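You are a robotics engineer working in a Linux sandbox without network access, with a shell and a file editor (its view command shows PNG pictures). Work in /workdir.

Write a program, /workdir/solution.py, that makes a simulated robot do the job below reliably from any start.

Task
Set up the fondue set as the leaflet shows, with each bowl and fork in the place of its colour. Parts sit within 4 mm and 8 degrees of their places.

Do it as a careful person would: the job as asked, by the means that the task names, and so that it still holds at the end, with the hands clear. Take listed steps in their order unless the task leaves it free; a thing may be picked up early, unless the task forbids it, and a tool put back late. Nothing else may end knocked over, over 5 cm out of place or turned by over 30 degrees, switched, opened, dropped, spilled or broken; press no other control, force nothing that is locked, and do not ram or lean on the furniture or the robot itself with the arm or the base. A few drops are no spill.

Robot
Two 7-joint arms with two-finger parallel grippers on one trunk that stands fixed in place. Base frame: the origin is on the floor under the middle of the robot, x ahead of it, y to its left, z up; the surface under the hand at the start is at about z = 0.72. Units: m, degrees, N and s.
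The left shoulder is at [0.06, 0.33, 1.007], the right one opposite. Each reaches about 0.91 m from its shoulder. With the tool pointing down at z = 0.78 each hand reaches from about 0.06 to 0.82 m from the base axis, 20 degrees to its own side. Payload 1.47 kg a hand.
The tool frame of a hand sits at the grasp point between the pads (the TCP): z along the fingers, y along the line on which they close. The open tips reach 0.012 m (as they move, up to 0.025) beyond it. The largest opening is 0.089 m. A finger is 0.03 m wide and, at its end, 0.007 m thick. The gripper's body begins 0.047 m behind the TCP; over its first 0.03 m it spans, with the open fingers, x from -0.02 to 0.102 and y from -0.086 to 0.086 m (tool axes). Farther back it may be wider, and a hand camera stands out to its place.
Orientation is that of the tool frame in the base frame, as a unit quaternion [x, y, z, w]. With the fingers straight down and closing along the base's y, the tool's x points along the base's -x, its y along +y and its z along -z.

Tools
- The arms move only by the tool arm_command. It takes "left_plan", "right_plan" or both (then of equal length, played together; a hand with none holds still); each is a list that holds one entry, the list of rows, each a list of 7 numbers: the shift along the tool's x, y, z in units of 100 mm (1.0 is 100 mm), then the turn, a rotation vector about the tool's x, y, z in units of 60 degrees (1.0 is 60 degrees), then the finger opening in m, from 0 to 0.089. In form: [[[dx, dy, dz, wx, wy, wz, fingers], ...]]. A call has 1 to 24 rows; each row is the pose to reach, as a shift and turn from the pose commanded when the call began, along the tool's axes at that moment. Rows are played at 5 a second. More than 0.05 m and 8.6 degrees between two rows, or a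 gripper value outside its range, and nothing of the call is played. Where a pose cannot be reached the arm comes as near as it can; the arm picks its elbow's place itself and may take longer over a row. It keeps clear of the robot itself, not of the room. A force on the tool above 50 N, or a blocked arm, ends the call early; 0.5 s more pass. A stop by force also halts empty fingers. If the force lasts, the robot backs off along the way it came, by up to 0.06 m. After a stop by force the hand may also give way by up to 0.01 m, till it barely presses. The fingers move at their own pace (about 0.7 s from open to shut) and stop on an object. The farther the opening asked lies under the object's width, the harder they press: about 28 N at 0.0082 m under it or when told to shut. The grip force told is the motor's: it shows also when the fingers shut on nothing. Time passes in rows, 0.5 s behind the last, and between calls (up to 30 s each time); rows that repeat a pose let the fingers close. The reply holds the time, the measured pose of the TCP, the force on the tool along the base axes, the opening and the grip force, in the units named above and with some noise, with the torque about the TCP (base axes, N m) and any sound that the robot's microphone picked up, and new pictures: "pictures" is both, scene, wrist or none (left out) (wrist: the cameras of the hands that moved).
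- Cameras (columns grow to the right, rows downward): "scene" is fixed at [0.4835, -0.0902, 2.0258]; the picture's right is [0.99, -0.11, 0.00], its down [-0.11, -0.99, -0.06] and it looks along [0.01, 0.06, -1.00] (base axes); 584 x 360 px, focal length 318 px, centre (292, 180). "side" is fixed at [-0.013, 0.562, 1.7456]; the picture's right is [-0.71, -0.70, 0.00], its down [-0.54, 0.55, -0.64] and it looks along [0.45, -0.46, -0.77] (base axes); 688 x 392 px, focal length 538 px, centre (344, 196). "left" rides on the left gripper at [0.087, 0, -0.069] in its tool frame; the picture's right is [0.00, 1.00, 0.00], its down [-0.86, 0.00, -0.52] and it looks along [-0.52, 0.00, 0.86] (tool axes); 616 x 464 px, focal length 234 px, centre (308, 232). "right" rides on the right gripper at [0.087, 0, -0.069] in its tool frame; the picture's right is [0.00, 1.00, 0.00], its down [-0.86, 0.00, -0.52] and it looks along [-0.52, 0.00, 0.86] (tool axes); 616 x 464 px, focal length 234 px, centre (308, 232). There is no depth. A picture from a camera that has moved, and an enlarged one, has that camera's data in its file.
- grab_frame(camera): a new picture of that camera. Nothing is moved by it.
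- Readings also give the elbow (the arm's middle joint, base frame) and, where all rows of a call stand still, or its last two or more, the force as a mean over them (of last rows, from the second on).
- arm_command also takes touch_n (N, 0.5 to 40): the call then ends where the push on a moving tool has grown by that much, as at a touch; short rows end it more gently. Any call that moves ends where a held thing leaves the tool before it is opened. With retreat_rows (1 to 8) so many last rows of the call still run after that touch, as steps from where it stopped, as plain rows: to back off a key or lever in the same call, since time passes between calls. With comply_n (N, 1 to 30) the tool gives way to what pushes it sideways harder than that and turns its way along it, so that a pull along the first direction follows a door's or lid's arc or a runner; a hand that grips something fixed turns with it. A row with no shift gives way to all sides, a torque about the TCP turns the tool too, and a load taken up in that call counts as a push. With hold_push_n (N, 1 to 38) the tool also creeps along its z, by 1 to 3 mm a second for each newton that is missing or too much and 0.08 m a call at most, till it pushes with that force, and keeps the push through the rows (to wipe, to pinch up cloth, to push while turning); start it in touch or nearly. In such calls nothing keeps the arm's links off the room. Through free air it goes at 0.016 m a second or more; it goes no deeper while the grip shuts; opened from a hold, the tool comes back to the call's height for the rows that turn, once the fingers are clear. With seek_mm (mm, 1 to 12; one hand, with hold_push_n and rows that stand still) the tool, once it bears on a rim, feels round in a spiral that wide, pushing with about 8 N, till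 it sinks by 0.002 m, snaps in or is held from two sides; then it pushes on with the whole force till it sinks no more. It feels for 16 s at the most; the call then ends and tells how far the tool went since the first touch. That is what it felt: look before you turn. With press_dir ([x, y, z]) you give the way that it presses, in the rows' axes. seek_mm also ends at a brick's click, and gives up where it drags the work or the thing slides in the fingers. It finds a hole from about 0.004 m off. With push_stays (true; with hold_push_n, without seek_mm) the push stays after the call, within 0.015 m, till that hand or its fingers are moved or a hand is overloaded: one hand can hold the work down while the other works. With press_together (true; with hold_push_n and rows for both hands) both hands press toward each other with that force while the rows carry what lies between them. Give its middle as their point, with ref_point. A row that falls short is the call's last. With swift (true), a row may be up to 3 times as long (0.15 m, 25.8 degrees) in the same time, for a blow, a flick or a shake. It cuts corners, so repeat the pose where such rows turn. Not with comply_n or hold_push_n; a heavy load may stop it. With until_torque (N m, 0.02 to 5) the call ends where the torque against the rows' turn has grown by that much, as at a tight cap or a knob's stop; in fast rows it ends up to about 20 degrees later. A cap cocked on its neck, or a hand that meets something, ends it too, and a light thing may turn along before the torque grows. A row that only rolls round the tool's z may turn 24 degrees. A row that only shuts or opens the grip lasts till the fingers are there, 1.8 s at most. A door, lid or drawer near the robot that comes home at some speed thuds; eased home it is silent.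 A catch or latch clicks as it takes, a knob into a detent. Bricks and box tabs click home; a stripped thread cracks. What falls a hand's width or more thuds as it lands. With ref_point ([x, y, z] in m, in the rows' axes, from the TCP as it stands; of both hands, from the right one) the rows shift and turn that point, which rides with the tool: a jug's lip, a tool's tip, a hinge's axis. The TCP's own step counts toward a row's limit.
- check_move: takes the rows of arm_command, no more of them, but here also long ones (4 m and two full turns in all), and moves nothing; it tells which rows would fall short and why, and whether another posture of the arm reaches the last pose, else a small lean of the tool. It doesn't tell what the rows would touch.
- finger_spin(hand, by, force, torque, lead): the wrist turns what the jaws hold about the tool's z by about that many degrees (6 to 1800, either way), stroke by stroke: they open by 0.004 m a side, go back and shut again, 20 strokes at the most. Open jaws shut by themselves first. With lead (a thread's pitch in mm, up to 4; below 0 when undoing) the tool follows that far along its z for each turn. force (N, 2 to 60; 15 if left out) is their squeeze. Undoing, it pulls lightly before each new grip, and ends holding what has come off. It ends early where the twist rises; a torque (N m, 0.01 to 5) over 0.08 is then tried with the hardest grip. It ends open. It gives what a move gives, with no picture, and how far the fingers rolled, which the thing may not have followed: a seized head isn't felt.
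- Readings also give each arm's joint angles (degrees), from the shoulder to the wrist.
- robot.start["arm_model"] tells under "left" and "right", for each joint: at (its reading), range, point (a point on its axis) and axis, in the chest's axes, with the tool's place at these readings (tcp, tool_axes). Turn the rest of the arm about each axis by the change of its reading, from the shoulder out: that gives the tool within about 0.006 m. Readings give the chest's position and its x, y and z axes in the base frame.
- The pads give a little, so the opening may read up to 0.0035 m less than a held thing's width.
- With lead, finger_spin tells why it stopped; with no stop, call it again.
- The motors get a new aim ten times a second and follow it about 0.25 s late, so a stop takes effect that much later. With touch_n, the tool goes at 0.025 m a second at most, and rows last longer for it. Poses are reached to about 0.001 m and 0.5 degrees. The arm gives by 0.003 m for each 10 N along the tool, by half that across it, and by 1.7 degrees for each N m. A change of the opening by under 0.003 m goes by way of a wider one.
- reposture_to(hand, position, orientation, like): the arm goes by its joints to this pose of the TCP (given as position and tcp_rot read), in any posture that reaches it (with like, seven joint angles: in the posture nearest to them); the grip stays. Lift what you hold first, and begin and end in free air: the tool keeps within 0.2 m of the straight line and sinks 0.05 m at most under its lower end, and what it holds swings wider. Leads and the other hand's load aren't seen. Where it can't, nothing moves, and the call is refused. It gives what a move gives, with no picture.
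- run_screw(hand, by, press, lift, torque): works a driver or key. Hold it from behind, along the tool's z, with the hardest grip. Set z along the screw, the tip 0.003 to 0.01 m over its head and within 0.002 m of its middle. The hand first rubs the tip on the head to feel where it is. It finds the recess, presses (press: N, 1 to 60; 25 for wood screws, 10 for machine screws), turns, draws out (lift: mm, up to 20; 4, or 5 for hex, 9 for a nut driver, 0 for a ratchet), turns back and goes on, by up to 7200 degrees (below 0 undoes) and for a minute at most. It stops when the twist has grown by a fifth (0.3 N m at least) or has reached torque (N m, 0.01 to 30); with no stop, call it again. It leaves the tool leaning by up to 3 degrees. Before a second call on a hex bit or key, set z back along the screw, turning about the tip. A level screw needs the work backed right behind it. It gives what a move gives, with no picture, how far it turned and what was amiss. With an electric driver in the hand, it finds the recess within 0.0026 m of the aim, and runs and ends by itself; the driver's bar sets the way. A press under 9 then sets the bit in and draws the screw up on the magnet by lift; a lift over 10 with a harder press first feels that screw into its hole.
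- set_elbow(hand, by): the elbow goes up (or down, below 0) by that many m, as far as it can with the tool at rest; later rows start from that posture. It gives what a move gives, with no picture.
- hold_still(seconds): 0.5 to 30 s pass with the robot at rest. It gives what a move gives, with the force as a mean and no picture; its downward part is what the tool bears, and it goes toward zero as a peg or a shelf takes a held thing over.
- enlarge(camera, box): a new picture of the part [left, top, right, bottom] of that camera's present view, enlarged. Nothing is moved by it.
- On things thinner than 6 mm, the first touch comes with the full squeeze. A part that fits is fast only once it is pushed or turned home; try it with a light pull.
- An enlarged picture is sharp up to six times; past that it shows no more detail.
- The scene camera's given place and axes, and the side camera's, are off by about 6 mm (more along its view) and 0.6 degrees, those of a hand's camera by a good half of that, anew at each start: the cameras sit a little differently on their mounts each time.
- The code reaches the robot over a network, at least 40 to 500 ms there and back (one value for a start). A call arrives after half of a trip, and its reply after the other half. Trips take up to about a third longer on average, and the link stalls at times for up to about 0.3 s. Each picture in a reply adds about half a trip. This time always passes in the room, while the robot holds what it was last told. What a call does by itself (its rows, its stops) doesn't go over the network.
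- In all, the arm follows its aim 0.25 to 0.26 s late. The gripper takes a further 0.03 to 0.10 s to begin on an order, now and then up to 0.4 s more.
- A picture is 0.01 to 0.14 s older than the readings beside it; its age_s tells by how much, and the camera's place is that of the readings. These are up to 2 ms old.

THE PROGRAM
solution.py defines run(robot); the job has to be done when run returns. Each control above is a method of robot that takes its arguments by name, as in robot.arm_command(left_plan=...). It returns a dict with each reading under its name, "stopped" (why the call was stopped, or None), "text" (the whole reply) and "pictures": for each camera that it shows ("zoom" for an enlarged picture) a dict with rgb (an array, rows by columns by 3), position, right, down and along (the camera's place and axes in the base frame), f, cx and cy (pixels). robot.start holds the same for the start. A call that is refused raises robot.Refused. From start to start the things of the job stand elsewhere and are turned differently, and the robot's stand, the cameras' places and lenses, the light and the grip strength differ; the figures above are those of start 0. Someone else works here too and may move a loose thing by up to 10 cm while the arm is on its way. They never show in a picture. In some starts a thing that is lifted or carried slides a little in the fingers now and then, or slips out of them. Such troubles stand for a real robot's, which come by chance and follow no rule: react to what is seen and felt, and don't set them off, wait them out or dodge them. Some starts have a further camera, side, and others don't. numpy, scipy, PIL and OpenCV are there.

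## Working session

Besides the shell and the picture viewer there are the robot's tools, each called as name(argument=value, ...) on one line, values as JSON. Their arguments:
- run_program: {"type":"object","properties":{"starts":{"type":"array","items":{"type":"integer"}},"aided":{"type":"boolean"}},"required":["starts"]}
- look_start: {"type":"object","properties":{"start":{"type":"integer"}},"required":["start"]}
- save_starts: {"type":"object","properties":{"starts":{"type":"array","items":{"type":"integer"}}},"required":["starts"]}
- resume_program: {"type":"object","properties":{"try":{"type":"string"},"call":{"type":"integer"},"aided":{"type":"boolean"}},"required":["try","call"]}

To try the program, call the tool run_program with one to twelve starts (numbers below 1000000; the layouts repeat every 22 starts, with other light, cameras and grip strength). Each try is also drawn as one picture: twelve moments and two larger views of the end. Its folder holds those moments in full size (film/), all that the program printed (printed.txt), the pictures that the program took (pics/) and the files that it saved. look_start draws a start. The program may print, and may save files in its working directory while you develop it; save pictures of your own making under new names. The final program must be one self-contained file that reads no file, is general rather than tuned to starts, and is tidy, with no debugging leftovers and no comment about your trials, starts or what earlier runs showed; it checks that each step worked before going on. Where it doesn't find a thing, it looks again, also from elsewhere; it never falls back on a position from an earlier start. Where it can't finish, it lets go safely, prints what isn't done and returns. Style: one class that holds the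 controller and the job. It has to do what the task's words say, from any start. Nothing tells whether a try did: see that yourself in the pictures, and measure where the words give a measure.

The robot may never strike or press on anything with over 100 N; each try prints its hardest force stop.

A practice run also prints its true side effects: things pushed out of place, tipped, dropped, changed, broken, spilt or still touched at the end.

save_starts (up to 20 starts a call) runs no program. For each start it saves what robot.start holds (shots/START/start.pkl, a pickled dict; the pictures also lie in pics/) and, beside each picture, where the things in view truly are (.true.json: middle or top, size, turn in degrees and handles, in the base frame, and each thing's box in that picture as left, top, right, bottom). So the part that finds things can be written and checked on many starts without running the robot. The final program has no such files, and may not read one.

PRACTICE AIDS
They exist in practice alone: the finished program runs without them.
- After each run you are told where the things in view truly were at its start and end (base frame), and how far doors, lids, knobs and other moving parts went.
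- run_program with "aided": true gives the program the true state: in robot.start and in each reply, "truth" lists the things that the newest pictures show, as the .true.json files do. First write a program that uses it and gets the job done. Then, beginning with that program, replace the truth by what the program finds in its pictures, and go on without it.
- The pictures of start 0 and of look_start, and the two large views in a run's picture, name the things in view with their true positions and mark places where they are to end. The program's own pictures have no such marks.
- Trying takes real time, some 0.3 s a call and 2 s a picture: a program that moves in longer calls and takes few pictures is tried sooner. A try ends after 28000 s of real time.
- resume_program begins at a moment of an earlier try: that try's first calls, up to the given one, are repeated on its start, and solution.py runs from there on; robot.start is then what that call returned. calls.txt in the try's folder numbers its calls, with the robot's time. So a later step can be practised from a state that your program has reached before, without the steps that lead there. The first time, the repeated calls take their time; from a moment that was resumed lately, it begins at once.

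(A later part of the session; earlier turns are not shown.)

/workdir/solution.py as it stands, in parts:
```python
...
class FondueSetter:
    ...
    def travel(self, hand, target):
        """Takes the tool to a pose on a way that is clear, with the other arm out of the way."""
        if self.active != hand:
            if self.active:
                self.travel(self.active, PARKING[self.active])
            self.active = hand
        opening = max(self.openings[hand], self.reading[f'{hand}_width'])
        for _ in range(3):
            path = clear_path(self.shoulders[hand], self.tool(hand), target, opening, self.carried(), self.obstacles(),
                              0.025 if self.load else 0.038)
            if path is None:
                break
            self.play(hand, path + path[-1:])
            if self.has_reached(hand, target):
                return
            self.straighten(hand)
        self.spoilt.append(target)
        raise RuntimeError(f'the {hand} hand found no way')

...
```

run_program(starts=[0,11,12,13,14,15,16,17,18,19,20,21], aided=true)

```text
start 0: the program ran to its end; ended at 0 s after 2 calls; force stops 0; side effects: none; picture: runs/014_start0/film.png
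truly, at the start (base frame, m): fondue board middle [0.543, -0.08, 0.779], turned -1.0 degrees; stand leg middle [0.415, 0.195, 0.768], turned -90.0 degrees; stand leg middle [0.47, 0.195, 0.768], turned -90.0 degrees; stand leg middle [0.525, 0.195, 0.768], turned -90.0 degrees; candle cup middle [0.378, -0.539, 0.732], turned 54.0 degrees; tea light middle [0.311, -0.427, 0.728], turned -75.0 degrees; pot ring middle [0.597, -0.278, 0.744], turned -90.0 degrees; fondue pot middle [0.455, -0.31, 0.758], turned 0.0 degrees; fondue lid middle [0.537, -0.471, 0.75], turned -90.0 degrees; red dip bowl middle [0.499, 0.082, 0.741], turned -45.0 degrees; red fondue fork middle [0.64, 0.245, 0.824], turned -90.0 degrees; yellow dip bowl middle [0.647, 0.408, 0.741], turned -33.0 degrees; yellow fondue fork middle [0.64, 0.345, 0.824], turned -90.0 degrees; green dip bowl middle [0.36, 0.1, 0.741], turned -15.0 degrees; green fondue fork middle [0.64, 0.195, 0.824], turned -90.0 degrees; blue dip bowl middle [0.521, 0.252, 0.749], turned -32.0 degrees
truly, at the end (base frame, m): fondue board middle [0.543, -0.08, 0.779], turned -1.0 degrees; stand leg middle [0.415, 0.195, 0.768], turned -90.0 degrees; stand leg middle [0.47, 0.195, 0.768], turned -90.0 degrees; stand leg middle [0.525, 0.195, 0.768], turned -90.0 degrees; candle cup middle [0.378, -0.539, 0.732], turned 54.0 degrees; tea light middle [0.311, -0.427, 0.728], turned -75.0 degrees; pot ring middle [0.597, -0.278, 0.744], turned -90.0 degrees; fondue pot middle [0.455, -0.31, 0.758], turned 0.0 degrees; fondue lid middle [0.537, -0.471, 0.75], turned -90.0 degrees; red dip bowl middle [0.499, 0.082, 0.741], turned -45.0 degrees; red fondue fork middle [0.64, 0.245, 0.824], turned -90.0 degrees; yellow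 dip bowl middle [0.647, 0.408, 0.741], turned -33.0 degrees; yellow fondue fork middle [0.64, 0.345, 0.824], turned -90.0 degrees; green dip bowl middle [0.36, 0.1, 0.741], turned -15.0 degrees; green fondue fork middle [0.64, 0.195, 0.824], turned -90.0 degrees; blue dip bowl middle [0.521, 0.252, 0.749], turned -32.0 degrees
Stopped: row 1 steps farther than a row can; nothing moved.
The hands may not be clear: row 1 steps farther than a row can; nothing moved.
Not done: cup, tea light, leg, leg, leg, ring, blue bowl, green bowl, yellow bowl, red bowl, blue fork, green fork, yellow fork, red fork, pot, lid.

start 11: the program ran to its end; ended at 1 s after 2 calls; force stops 0; side effects: none; picture: runs/014_start11/film.png
truly, at the start (base frame, m): fondue board middle [0.553, -0.029, 0.779], turned -91.0 degrees; stand leg middle [0.415, 0.195, 0.768], turned -90.0 degrees; stand leg middle [0.47, 0.195, 0.768], turned -90.0 degrees; stand leg middle [0.525, 0.195, 0.768], turned -90.0 degrees; candle cup middle [0.333, -0.292, 0.732], turned 131.0 degrees; tea light middle [0.327, -0.392, 0.728], turned 29.0 degrees; pot ring middle [0.597, -0.278, 0.744], turned -90.0 degrees; fondue pot middle [0.455, -0.31, 0.758], turned 0.0 degrees; fondue lid middle [0.597, -0.497, 0.746], turned 150.0 degrees; red dip bowl middle [0.853, 0.358, 0.741], turned -76.0 degrees; red fondue fork middle [0.64, 0.245, 0.824], turned -90.0 degrees; yellow dip bowl middle [0.761, 0.349, 0.741], turned 166.0 degrees; yellow fondue fork middle [0.64, 0.345, 0.824], turned -90.0 degrees; green dip bowl middle [0.328, 0.196, 0.741], turned -16.0 degrees; green fondue fork middle [0.64, 0.195, 0.824], turned -90.0 degrees; blue dip bowl middle [0.456, 0.407, 0.741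], turned -79.0 degrees
truly, at the end (base frame, m): fondue board middle [0.553, -0.029, 0.779], turned -91.0 degrees; stand leg middle [0.415, 0.195, 0.768], turned -90.0 degrees; stand leg middle [0.47, 0.195, 0.768], turned -90.0 degrees; stand leg middle [0.525, 0.195, 0.768], turned -90.0 degrees; candle cup middle [0.333, -0.292, 0.732], turned 131.0 degrees; tea light middle [0.327, -0.392, 0.728], turned 29.0 degrees; pot ring middle [0.597, -0.278, 0.744], turned -90.0 degrees; fondue pot middle [0.455, -0.31, 0.758], turned 0.0 degrees; fondue lid middle [0.597, -0.497, 0.746], turned 150.0 degrees; red dip bowl middle [0.853, 0.358, 0.741], turned -76.0 degrees; red fondue fork middle [0.64, 0.245, 0.824], turned -90.0 degrees; yellow dip bowl middle [0.761, 0.349, 0.741], turned 166.0 degrees; yellow fondue fork middle [0.64, 0.345, 0.824], turned -90.0 degrees; green dip bowl middle [0.328, 0.196, 0.741], turned -16.0 degrees; green fondue fork middle [0.64, 0.195, 0.824], turned -90.0 degrees; blue dip bowl middle [0.456, 0.407, 0.741], turned -79.0 degrees
Stopped: row 1 steps farther than a row can; nothing moved.
The hands may not be clear: row 1 steps farther than a row can; nothing moved.
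Not done: cup, tea light, leg, leg, leg, ring, blue bowl, green bowl, yellow bowl, red bowl, blue fork, green fork, yellow fork, red fork, pot, lid.

start 12: the program ran to its end; ended at 0 s after 2 calls; force stops 0; side effects: none; picture: runs/014_start12/film.png
truly, at the start (base frame, m): fondue board middle [0.492, -0.031, 0.779], turned -87.0 degrees; stand leg middle [0.415, 0.195, 0.768], turned -90.0 degrees; stand leg middle [0.47, 0.195, 0.768], turned -90.0 degrees; stand leg middle [0.525, 0.195, 0.768], turned -90.0 degrees; candle cup middle [0.5, -0.527, 0.732], turned -90.0 degrees; tea light middle [0.706, -0.277, 0.728], turned -9.0 degrees; pot ring middle [0.597, -0.278, 0.744], turned -90.0 degrees; fondue pot middle [0.425, -0.342, 0.758], turned 44.0 degrees; fondue lid middle [0.636, -0.474, 0.75], turned 25.0 degrees; red dip bowl middle [0.327, 0.128, 0.741], turned 111.0 degrees; red fondue fork middle [0.64, 0.245, 0.824], turned -90.0 degrees; yellow dip bowl middle [0.804, 0.256, 0.741], turned 162.0 degrees; yellow fondue fork middle [0.64, 0.345, 0.824], turned -90.0 degrees; green dip bowl middle [0.542, 0.403, 0.745], turned 93.0 degrees; green fondue fork middle [0.64, 0.195, 0.824], turned -90.0 degrees; blue dip bowl middle [0.555, 0.296, 0.749], turned -52.0 degrees
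truly, at the end (base frame, m): fondue board middle [0.492, -0.031, 0.779], turned -87.0 degrees; stand leg middle [0.415, 0.195, 0.768], turned -90.0 degrees; stand leg middle [0.47, 0.195, 0.768], turned -90.0 degrees; stand leg middle [0.525, 0.195, 0.768], turned -90.0 degrees; candle cup middle [0.5, -0.527, 0.732], turned -90.0 degrees; tea light middle [0.706, -0.277, 0.728], turned -9.0 degrees; pot ring middle [0.597, -0.278, 0.744], turned -90.0 degrees; fondue pot middle [0.425, -0.342, 0.758], turned 44.0 degrees; fondue lid middle [0.636, -0.474, 0.75], turned 25.0 degrees; red dip bowl middle [0.327, 0.128, 0.741], turned 111.0 degrees; red fondue fork middle [0.64, 0.245, 0.824], turned -90.0 degrees; yellow dip bowl middle [0.804, 0.256, 0.741], turned 162.0 degrees; yellow fondue fork middle [0.64, 0.345, 0.824], turned -90.0 degrees; green dip bowl middle [0.542, 0.403, 0.745], turned 93.0 degrees; green fondue fork middle [0.64, 0.195, 0.824], turned -90.0 degrees; blue dip bowl middle [0.555, 0.296, 0.749], turned -52.0 degrees
Stopped: row 1 steps farther than a row can; nothing moved.
The hands may not be clear: row 1 steps farther than a row can; nothing moved.
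Not done: cup, tea light, leg, leg, leg, ring, blue bowl, green bowl, yellow bowl, red bowl, blue fork, green fork, yellow fork, red fork, pot, lid.

start 13: the program ran to its end; ended at 1 s after 2 calls; force stops 0; side effects: none; picture: runs/014_start13/film.png
truly, at the start (base frame, m): fondue board middle [0.639, -0.12, 0.779], turned -94.0 degrees; stand leg middle [0.515, 0.095, 0.768], turned -90.0 degrees; stand leg middle [0.57, 0.095, 0.768], turned -90.0 degrees; stand leg middle [0.625, 0.095, 0.768], turned -90.0 degrees; candle cup middle [0.454, -0.247, 0.732], turned -5.0 degrees; tea light middle [0.542, -0.669, 0.728], turned 76.0 degrees; pot ring middle [0.697, -0.378, 0.744], turned -90.0 degrees; fondue pot middle [0.5, -0.52, 0.758], turned -93.0 degrees; fondue lid middle [0.731, -0.529, 0.757], turned -13.0 degrees; red dip bowl middle [0.509, 0.292, 0.746], turned 11.0 degrees; red fondue fork middle [0.74, 0.145, 0.824], turned -90.0 degrees; yellow dip bowl middle [0.453, -0.101, 0.741], turned -164.0 degrees; yellow fondue fork middle [0.74, 0.245, 0.824], turned -90.0 degrees; green dip bowl middle [0.415, 0.199, 0.741], turned 136.0 degrees; green fondue fork middle [0.74, 0.095, 0.824], turned -90.0 degrees; blue dip bowl middle [0.457, -0.017, 0.741], turned -95.0 degrees
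truly, at the end (base frame, m): fondue board middle [0.639, -0.12, 0.779], turned -94.0 degrees; stand leg middle [0.515, 0.095, 0.768], turned -90.0 degrees; stand leg middle [0.57, 0.095, 0.768], turned -90.0 degrees; stand leg middle [0.625, 0.095, 0.768], turned -90.0 degrees; candle cup middle [0.454, -0.247, 0.732], turned -5.0 degrees; tea light middle [0.542, -0.669, 0.728], turned 76.0 degrees; pot ring middle [0.697, -0.378, 0.744], turned -90.0 degrees; fondue pot middle [0.5, -0.52, 0.758], turned -93.0 degrees; fondue lid middle [0.731, -0.529, 0.757], turned -13.0 degrees; red dip bowl middle [0.509, 0.292, 0.746], turned 11.0 degrees; red fondue fork middle [0.74, 0.145, 0.824], turned -90.0 degrees; yellow dip bowl middle [0.453, -0.101, 0.741], turned -164.0 degrees; yellow fondue fork middle [0.74, 0.245, 0.824], turned -90.0 degrees; green dip bowl middle [0.415, 0.199, 0.741], turned 136.0 degrees; green fondue fork middle [0.74, 0.095, 0.824], turned -90.0 degrees; blue dip bowl middle [0.457, -0.017, 0.741], turned -95.0 degrees
Stopped: row 1 steps farther than a row can; nothing moved.
The hands may not be clear: row 1 steps farther than a row can; nothing moved.
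Not done: cup, tea light, leg, leg, leg, ring, blue bowl, green bowl, yellow bowl, red bowl, blue fork, green fork, yellow fork, red fork, pot, lid.

start 14: the program ran to its end; ended at 1 s after 2 calls; force stops 0; side effects: none; picture: runs/014_start14/film.png
truly, at the start (base frame, m): fondue board middle [0.513, -0.004, 0.779], turned -174.0 degrees; stand leg middle [0.419, 0.201, 0.768], turned -90.0 degrees; stand leg middle [0.474, 0.201, 0.768], turned -90.0 degrees; stand leg middle [0.529, 0.201, 0.768], turned -90.0 degrees; candle cup middle [0.318, -0.487, 0.732], turned 85.0 degrees; tea light middle [0.424, -0.539, 0.728], turned 145.0 degrees; pot ring middle [0.603, -0.254, 0.744], turned -87.0 degrees; fondue pot middle [0.445, -0.285, 0.758], turned 162.0 degrees; fondue lid middle [0.63, -0.411, 0.757], turned 55.0 degrees; red dip bowl middle [0.774, 0.294, 0.741], turned -43.0 degrees; red fondue fork middle [0.644, 0.252, 0.824], turned -90.0 degrees; yellow dip bowl middle [0.559, 0.288, 0.749], turned 156.0 degrees; yellow fondue fork middle [0.644, 0.352, 0.824], turned -90.0 degrees; green dip bowl middle [0.335, 0.172, 0.741], turned -176.0 degrees; green fondue fork middle [0.644, 0.202, 0.824], turned -90.0 degrees; blue dip bowl middle [0.443, 0.298, 0.749], turned 23.0 degrees
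truly, at the end (base frame, m): fondue board middle [0.513, -0.004, 0.779], turned -174.0 degrees; stand leg middle [0.419, 0.201, 0.768], turned -90.0 degrees; stand leg middle [0.474, 0.201, 0.768], turned -90.0 degrees; stand leg middle [0.529, 0.201, 0.768], turned -90.0 degrees; candle cup middle [0.318, -0.487, 0.732], turned 85.0 degrees; tea light middle [0.424, -0.539, 0.728], turned 145.0 degrees; pot ring middle [0.603, -0.254, 0.744], turned -87.0 degrees; fondue pot middle [0.445, -0.285, 0.758], turned 162.0 degrees; fondue lid middle [0.63, -0.411, 0.757], turned 55.0 degrees; red dip bowl middle [0.774, 0.294, 0.741], turned -43.0 degrees; red fondue fork middle [0.644, 0.252, 0.824], turned -90.0 degrees; yellow dip bowl middle [0.559, 0.288, 0.749], turned 156.0 degrees; yellow fondue fork middle [0.644, 0.352, 0.824], turned -90.0 degrees; green dip bowl middle [0.335, 0.172, 0.741], turned -176.0 degrees; green fondue fork middle [0.644, 0.202, 0.824], turned -90.0 degrees; blue dip bowl middle [0.443, 0.298, 0.749], turned 23.0 degrees
Stopped: row 1 steps farther than a row can; nothing moved.
The hands may not be clear: row 1 steps farther than a row can; nothing moved.
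Not done: cup, tea light, leg, leg, leg, ring, blue bowl, green bowl, yellow bowl, red bowl, blue fork, green fork, yellow fork, red fork, pot, lid.

start 15: the program ran to its end; ended at 0 s after 2 calls; force stops 0; side effects: none; picture: runs/014_start15/film.png
truly, at the start (base frame, m): fondue board middle [0.525, -0.067, 0.779], turned 3.0 degrees; stand leg middle [0.395, 0.208, 0.768], turned -86.0 degrees; stand leg middle [0.45, 0.211, 0.768], turned -86.0 degrees; stand leg middle [0.505, 0.215, 0.768], turned -86.0 degrees; candle cup middle [0.329, -0.461, 0.732], turned -87.0 degrees; tea light middle [0.317, -0.364, 0.728], turned 75.0 degrees; pot ring middle [0.596, -0.286, 0.744], turned -77.0 degrees; fondue pot middle [0.465, -0.349, 0.758], turned 13.0 degrees; fondue lid middle [0.626, -0.47, 0.752], turned 98.0 degrees; red dip bowl middle [0.798, 0.351, 0.741], turned 51.0 degrees; red fondue fork middle [0.616, 0.272, 0.824], turned -86.0 degrees; yellow dip bowl middle [0.369, 0.1, 0.741], turned -18.0 degrees; yellow fondue fork middle [0.61, 0.372, 0.824], turned -86.0 degrees; green dip bowl middle [0.545, 0.312, 0.749], turned -109.0 degrees; green fondue fork middle [0.619, 0.222, 0.824], turned -86.0 degrees; blue dip bowl middle [0.392, 0.368, 0.749], turned 13.0 degrees
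truly, at the end (base frame, m): fondue board middle [0.525, -0.067, 0.779], turned 3.0 degrees; stand leg middle [0.395, 0.208, 0.768], turned -86.0 degrees; stand leg middle [0.45, 0.211, 0.768], turned -86.0 degrees; stand leg middle [0.505, 0.215, 0.768], turned -86.0 degrees; candle cup middle [0.329, -0.461, 0.732], turned -87.0 degrees; tea light middle [0.317, -0.364, 0.728], turned 75.0 degrees; pot ring middle [0.596, -0.286, 0.744], turned -77.0 degrees; fondue pot middle [0.465, -0.349, 0.758], turned 13.0 degrees; fondue lid middle [0.626, -0.47, 0.752], turned 98.0 degrees; red dip bowl middle [0.798, 0.351, 0.741], turned 51.0 degrees; red fondue fork middle [0.616, 0.272, 0.824], turned -86.0 degrees; yellow dip bowl middle [0.369, 0.1, 0.741], turned -18.0 degrees; yellow fondue fork middle [0.61, 0.372, 0.824], turned -86.0 degrees; green dip bowl middle [0.545, 0.312, 0.749], turned -109.0 degrees; green fondue fork middle [0.619, 0.222, 0.824], turned -86.0 degrees; blue dip bowl middle [0.392, 0.368, 0.749], turned 13.0 degrees
Stopped: row 1 steps farther than a row can; nothing moved.
The hands may not be clear: row 1 steps farther than a row can; nothing moved.
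Not done: cup, tea light, leg, leg, leg, ring, blue bowl, green bowl, yellow bowl, red bowl, blue fork, green fork, yellow fork, red fork, pot, lid.

start 16: the program ran to its end; ended at 0 s after 2 calls; force stops 0; side effects: none; picture: runs/014_start16/film.png
truly, at the start (base frame, m): fondue board middle [0.676, -0.132, 0.779], turned 95.0 degrees; stand leg middle [0.515, 0.095, 0.768], turned -90.0 degrees; stand leg middle [0.57, 0.095, 0.768], turned -90.0 degrees; stand leg middle [0.625, 0.095, 0.768], turned -90.0 degrees; candle cup middle [0.496, -0.144, 0.732], turned 43.0 degrees; tea light middle [0.413, -0.381, 0.728], turned 105.0 degrees; pot ring middle [0.692, -0.384, 0.744], turned -85.0 degrees; fondue pot middle [0.55, -0.483, 0.758], turned 176.0 degrees; fondue lid middle [0.753, -0.578, 0.75], turned 32.0 degrees; red dip bowl middle [0.492, 0.309, 0.741], turned -132.0 degrees; red fondue fork middle [0.74, 0.145, 0.824], turned -90.0 degrees; yellow dip bowl middle [0.851, 0.264, 0.741], turned -99.0 degrees; yellow fondue fork middle [0.74, 0.245, 0.824], turned -90.0 degrees; green dip bowl middle [0.648, 0.251, 0.749], turned -94.0 degrees; green fondue fork middle [0.74, 0.095, 0.824], turned -90.0 degrees; blue dip bowl middle [0.408, 0.149, 0.741], turned 123.0 degrees
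truly, at the end (base frame, m): fondue board middle [0.676, -0.132, 0.779], turned 95.0 degrees; stand leg middle [0.515, 0.095, 0.768], turned -90.0 degrees; stand leg middle [0.57, 0.095, 0.768], turned -90.0 degrees; stand leg middle [0.625, 0.095, 0.768], turned -90.0 degrees; candle cup middle [0.496, -0.144, 0.732], turned 43.0 degrees; tea light middle [0.413, -0.381, 0.728], turned 105.0 degrees; pot ring middle [0.692, -0.384, 0.744], turned -85.0 degrees; fondue pot middle [0.55, -0.483, 0.758], turned 176.0 degrees; fondue lid middle [0.753, -0.578, 0.75], turned 32.0 degrees; red dip bowl middle [0.492, 0.309, 0.741], turned -132.0 degrees; red fondue fork middle [0.74, 0.145, 0.824], turned -90.0 degrees; yellow dip bowl middle [0.851, 0.264, 0.741], turned -99.0 degrees; yellow fondue fork middle [0.74, 0.245, 0.824], turned -90.0 degrees; green dip bowl middle [0.648, 0.251, 0.749], turned -94.0 degrees; green fondue fork middle [0.74, 0.095, 0.824], turned -90.0 degrees; blue dip bowl middle [0.408, 0.149, 0.741], turned 123.0 degrees
Stopped: row 1 steps farther than a row can; nothing moved.
The hands may not be clear: row 1 steps farther than a row can; nothing moved.
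Not done: cup, tea light, leg, leg, leg, ring, blue bowl, green bowl, yellow bowl, red bowl, blue fork, green fork, yellow fork, red fork, pot, lid.

start 17: the program ran to its end; ended at 0 s after 2 calls; force stops 0; side effects: none; picture: runs/014_start17/film.png
truly, at the start (base frame, m): fondue board middle [0.623, -0.014, 0.779], turned -94.0 degrees; stand leg middle [0.515, 0.195, 0.768], turned -90.0 degrees; stand leg middle [0.57, 0.195, 0.768], turned -90.0 degrees; stand leg middle [0.625, 0.195, 0.768], turned -90.0 degrees; candle cup middle [0.451, -0.055, 0.732], turned 60.0 degrees; tea light middle [0.87, -0.334, 0.728], turned 2.0 degrees; pot ring middle [0.667, -0.297, 0.744], turned -82.0 degrees; fondue pot middle [0.511, -0.452, 0.758], turned -54.0 degrees; fondue lid middle [0.76, -0.48, 0.749], turned 84.0 degrees; red dip bowl middle [0.595, 0.418, 0.741], turned 75.0 degrees; red fondue fork middle [0.74, 0.245, 0.824], turned -90.0 degrees; yellow dip bowl middle [0.426, 0.13, 0.741], turned -87.0 degrees; yellow fondue fork middle [0.74, 0.345, 0.824], turned -90.0 degrees; green dip bowl middle [0.618, 0.286, 0.749], turned -143.0 degrees; green fondue fork middle [0.74, 0.195, 0.824], turned -90.0 degrees; blue dip bowl middle [0.842, 0.38, 0.741], turned 67.0 degrees
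truly, at the end (base frame, m): fondue board middle [0.623, -0.014, 0.779], turned -94.0 degrees; stand leg middle [0.515, 0.195, 0.768], turned -90.0 degrees; stand leg middle [0.57, 0.195, 0.768], turned -90.0 degrees; stand leg middle [0.625, 0.195, 0.768], turned -90.0 degrees; candle cup middle [0.451, -0.055, 0.732], turned 60.0 degrees; tea light middle [0.87, -0.334, 0.728], turned 2.0 degrees; pot ring middle [0.667, -0.297, 0.744], turned -82.0 degrees; fondue pot middle [0.511, -0.452, 0.758], turned -54.0 degrees; fondue lid middle [0.76, -0.48, 0.749], turned 84.0 degrees; red dip bowl middle [0.595, 0.418, 0.741], turned 75.0 degrees; red fondue fork middle [0.74, 0.245, 0.824], turned -90.0 degrees; yellow dip bowl middle [0.426, 0.13, 0.741], turned -87.0 degrees; yellow fondue fork middle [0.74, 0.345, 0.824], turned -90.0 degrees; green dip bowl middle [0.618, 0.286, 0.749], turned -143.0 degrees; green fondue fork middle [0.74, 0.195, 0.824], turned -90.0 degrees; blue dip bowl middle [0.842, 0.38, 0.741], turned 67.0 degrees
Stopped: row 1 steps farther than a row can; nothing moved.
The hands may not be clear: row 1 steps farther than a row can; nothing moved.
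Not done: cup, tea light, leg, leg, leg, ring, blue bowl, green bowl, yellow bowl, red bowl, blue fork, green fork, yellow fork, red fork, pot, lid.

start 18: the program ran to its end; ended at 1 s after 2 calls; force stops 0; side effects: none; picture: runs/014_start18/film.png
truly, at the start (base frame, m): fondue board middle [0.504, 0.025, 0.779], turned -82.0 degrees; stand leg middle [0.365, 0.245, 0.768], turned -90.0 degrees; stand leg middle [0.42, 0.245, 0.768], turned -90.0 degrees; stand leg middle [0.475, 0.245, 0.768], turned -90.0 degrees; candle cup middle [0.296, -0.401, 0.732], turned 70.0 degrees; tea light middle [0.38, -0.487, 0.728], turned 36.0 degrees; pot ring middle [0.576, -0.245, 0.744], turned -91.0 degrees; fondue pot middle [0.32, -0.244, 0.75], turned 63.0 degrees; fondue lid middle [0.616, -0.424, 0.753], turned 103.0 degrees; red dip bowl middle [0.387, 0.449, 0.745], turned -73.0 degrees; red fondue fork middle [0.59, 0.295, 0.824], turned -90.0 degrees; yellow dip bowl middle [0.328, 0.037, 0.741], turned -74.0 degrees; yellow fondue fork middle [0.59, 0.395, 0.824], turned -90.0 degrees; green dip bowl middle [0.476, 0.463, 0.741], turned -77.0 degrees; green fondue fork middle [0.59, 0.245, 0.824], turned -90.0 degrees; blue dip bowl middle [0.771, 0.43, 0.741], turned -147.0 degrees
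truly, at the end (base frame, m): fondue board middle [0.504, 0.025, 0.779], turned -82.0 degrees; stand leg middle [0.365, 0.245, 0.768], turned -90.0 degrees; stand leg middle [0.42, 0.245, 0.768], turned -90.0 degrees; stand leg middle [0.475, 0.245, 0.768], turned -90.0 degrees; candle cup middle [0.296, -0.401, 0.732], turned 70.0 degrees; tea light middle [0.38, -0.487, 0.728], turned 36.0 degrees; pot ring middle [0.576, -0.245, 0.744], turned -91.0 degrees; fondue pot middle [0.32, -0.244, 0.75], turned 63.0 degrees; fondue lid middle [0.616, -0.424, 0.753], turned 103.0 degrees; red dip bowl middle [0.387, 0.449, 0.745], turned -73.0 degrees; red fondue fork middle [0.59, 0.295, 0.824], turned -90.0 degrees; yellow dip bowl middle [0.328, 0.037, 0.741], turned -74.0 degrees; yellow fondue fork middle [0.59, 0.395, 0.824], turned -90.0 degrees; green dip bowl middle [0.476, 0.463, 0.741], turned -77.0 degrees; green fondue fork middle [0.59, 0.245, 0.824], turned -90.0 degrees; blue dip bowl middle [0.771, 0.43, 0.741], turned -147.0 degrees
Stopped: row 1 steps farther than a row can; nothing moved.
The hands may not be clear: row 1 steps farther than a row can; nothing moved.
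Not done: cup, tea light, leg, leg, leg, ring, blue bowl, green bowl, yellow bowl, red bowl, blue fork, green fork, yellow fork, red fork, pot, lid.

start 19: the program ran to its end; ended at 0 s after 2 calls; force stops 0; side effects: none; picture: runs/014_start19/film.png
truly, at the start (base frame, m): fondue board middle [0.53, -0.028, 0.779], turned -88.0 degrees; stand leg middle [0.415, 0.195, 0.768], turned -90.0 degrees; stand leg middle [0.47, 0.195, 0.768], turned -90.0 degrees; stand leg middle [0.525, 0.195, 0.768], turned -90.0 degrees; candle cup middle [0.373, -0.44, 0.737], turned -107.0 degrees; tea light middle [0.474, -0.247, 0.736], turned -115.0 degrees; pot ring middle [0.597, -0.278, 0.744], turned -90.0 degrees; fondue pot middle [0.373, -0.293, 0.756], turned 179.0 degrees; fondue lid middle [0.6, -0.478, 0.75], turned -163.0 degrees; red dip bowl middle [0.82, 0.199, 0.741], turned 102.0 degrees; red fondue fork middle [0.64, 0.245, 0.824], turned -90.0 degrees; yellow dip bowl middle [0.567, 0.256, 0.749], turned -84.0 degrees; yellow fondue fork middle [0.64, 0.345, 0.824], turned -90.0 degrees; green dip bowl middle [0.325, 0.329, 0.741], turned -102.0 degrees; green fondue fork middle [0.64, 0.195, 0.824], turned -90.0 degrees; blue dip bowl middle [0.338, 0.1, 0.741], turned 123.0 degrees
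truly, at the end (base frame, m): fondue board middle [0.53, -0.028, 0.779], turned -88.0 degrees; stand leg middle [0.415, 0.195, 0.768], turned -90.0 degrees; stand leg middle [0.47, 0.195, 0.768], turned -90.0 degrees; stand leg middle [0.525, 0.195, 0.768], turned -90.0 degrees; candle cup middle [0.373, -0.44, 0.737], turned -107.0 degrees; tea light middle [0.474, -0.247, 0.736], turned -115.0 degrees; pot ring middle [0.597, -0.278, 0.744], turned -90.0 degrees; fondue pot middle [0.373, -0.293, 0.756], turned 179.0 degrees; fondue lid middle [0.6, -0.478, 0.75], turned -163.0 degrees; red dip bowl middle [0.82, 0.199, 0.741], turned 102.0 degrees; red fondue fork middle [0.64, 0.245, 0.824], turned -90.0 degrees; yellow dip bowl middle [0.567, 0.256, 0.749], turned -84.0 degrees; yellow fondue fork middle [0.64, 0.345, 0.824], turned -90.0 degrees; green dip bowl middle [0.325, 0.329, 0.741], turned -102.0 degrees; green fondue fork middle [0.64, 0.195, 0.824], turned -90.0 degrees; blue dip bowl middle [0.338, 0.1, 0.741], turned 123.0 degrees
Stopped: row 1 steps farther than a row can; nothing moved.
The hands may not be clear: row 1 steps farther than a row can; nothing moved.
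Not done: cup, tea light, leg, leg, leg, ring, blue bowl, green bowl, yellow bowl, red bowl, blue fork, green fork, yellow fork, red fork, pot, lid.

start 20: the program ran to its end; ended at 0 s after 2 calls; force stops 0; side effects: none; picture: runs/014_start20/film.png
truly, at the start (base frame, m): fondue board middle [0.553, -0.02, 0.779], turned -96.0 degrees; stand leg middle [0.415, 0.195, 0.768], turned -90.0 degrees; stand leg middle [0.47, 0.195, 0.768], turned -90.0 degrees; stand leg middle [0.525, 0.195, 0.768], turned -90.0 degrees; candle cup middle [0.45, -0.534, 0.732], turned -117.0 degrees; tea light middle [0.376, -0.475, 0.728], turned 177.0 degrees; pot ring middle [0.592, -0.267, 0.744], turned -91.0 degrees; fondue pot middle [0.449, -0.297, 0.758], turned -1.0 degrees; fondue lid middle [0.62, -0.461, 0.751], turned -35.0 degrees; red dip bowl middle [0.836, 0.266, 0.741], turned 117.0 degrees; red fondue fork middle [0.64, 0.245, 0.824], turned -90.0 degrees; yellow dip bowl middle [0.334, 0.155, 0.741], turned -140.0 degrees; yellow fondue fork middle [0.64, 0.345, 0.824], turned -90.0 degrees; green dip bowl middle [0.554, 0.256, 0.749], turned -111.0 degrees; green fondue fork middle [0.64, 0.195, 0.824], turned -90.0 degrees; blue dip bowl middle [0.344, 0.049, 0.741], turned 123.0 degrees
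truly, at the end (base frame, m): fondue board middle [0.553, -0.02, 0.779], turned -96.0 degrees; stand leg middle [0.415, 0.195, 0.768], turned -90.0 degrees; stand leg middle [0.47, 0.195, 0.768], turned -90.0 degrees; stand leg middle [0.525, 0.195, 0.768], turned -90.0 degrees; candle cup middle [0.45, -0.534, 0.732], turned -117.0 degrees; tea light middle [0.376, -0.475, 0.728], turned 177.0 degrees; pot ring middle [0.592, -0.267, 0.744], turned -91.0 degrees; fondue pot middle [0.449, -0.297, 0.758], turned -1.0 degrees; fondue lid middle [0.62, -0.461, 0.751], turned -35.0 degrees; red dip bowl middle [0.836, 0.266, 0.741], turned 117.0 degrees; red fondue fork middle [0.64, 0.245, 0.824], turned -90.0 degrees; yellow dip bowl middle [0.334, 0.155, 0.741], turned -140.0 degrees; yellow fondue fork middle [0.64, 0.345, 0.824], turned -90.0 degrees; green dip bowl middle [0.554, 0.256, 0.749], turned -111.0 degrees; green fondue fork middle [0.64, 0.195, 0.824], turned -90.0 degrees; blue dip bowl middle [0.344, 0.049, 0.741], turned 123.0 degrees
Stopped: row 1 steps farther than a row can; nothing moved.
The hands may not be clear: row 1 steps farther than a row can; nothing moved.
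Not done: cup, tea light, leg, leg, leg, ring, blue bowl, green bowl, yellow bowl, red bowl, blue fork, green fork, yellow fork, red fork, pot, lid.

start 21: the program ran to its end; ended at 0 s after 2 calls; force stops 0; side effects: none; picture: runs/014_start21/film.png
truly, at the start (base frame, m): fondue board middle [0.533, 0.028, 0.779], turned -94.0 degrees; stand leg middle [0.376, 0.247, 0.768], turned -89.0 degrees; stand leg middle [0.431, 0.248, 0.768], turned -89.0 degrees; stand leg middle [0.486, 0.249, 0.768], turned -89.0 degrees; candle cup middle [0.291, -0.385, 0.732], turned 58.0 degrees; tea light middle [0.447, -0.451, 0.728], turned 5.0 degrees; pot ring middle [0.547, -0.228, 0.744], turned -90.0 degrees; fondue pot middle [0.281, -0.154, 0.75], turned -27.0 degrees; fondue lid middle [0.568, -0.429, 0.75], turned -79.0 degrees; red dip bowl middle [0.387, 0.451, 0.745], turned 110.0 degrees; red fondue fork middle [0.6, 0.301, 0.824], turned -89.0 degrees; yellow dip bowl middle [0.543, 0.409, 0.749], turned 168.0 degrees; yellow fondue fork middle [0.599, 0.401, 0.824], turned -89.0 degrees; green dip bowl middle [0.31, 0.02, 0.741], turned 139.0 degrees; green fondue fork middle [0.601, 0.251, 0.824], turned -89.0 degrees; blue dip bowl middle [0.807, 0.306, 0.741], turned 140.0 degrees
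truly, at the end (base frame, m): fondue board middle [0.533, 0.028, 0.779], turned -94.0 degrees; stand leg middle [0.376, 0.247, 0.768], turned -89.0 degrees; stand leg middle [0.431, 0.248, 0.768], turned -89.0 degrees; stand leg middle [0.486, 0.249, 0.768], turned -89.0 degrees; candle cup middle [0.291, -0.385, 0.732], turned 58.0 degrees; tea light middle [0.447, -0.451, 0.728], turned 5.0 degrees; pot ring middle [0.547, -0.228, 0.744], turned -90.0 degrees; fondue pot middle [0.281, -0.154, 0.75], turned -27.0 degrees; fondue lid middle [0.568, -0.429, 0.75], turned -79.0 degrees; red dip bowl middle [0.387, 0.451, 0.745], turned 110.0 degrees; red fondue fork middle [0.6, 0.301, 0.824], turned -89.0 degrees; yellow dip bowl middle [0.543, 0.409, 0.749], turned 168.0 degrees; yellow fondue fork middle [0.599, 0.401, 0.824], turned -89.0 degrees; green dip bowl middle [0.31, 0.02, 0.741], turned 139.0 degrees; green fondue fork middle [0.601, 0.251, 0.824], turned -89.0 degrees; blue dip bowl middle [0.807, 0.306, 0.741], turned 140.0 degrees
Stopped: row 1 steps farther than a row can; nothing moved.
The hands may not be clear: row 1 steps farther than a row can; nothing moved.
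Not done: cup, tea light, leg, leg, leg, ring, blue bowl, green bowl, yellow bowl, red bowl, blue fork, green fork, yellow fork, red fork, pot, lid.
```

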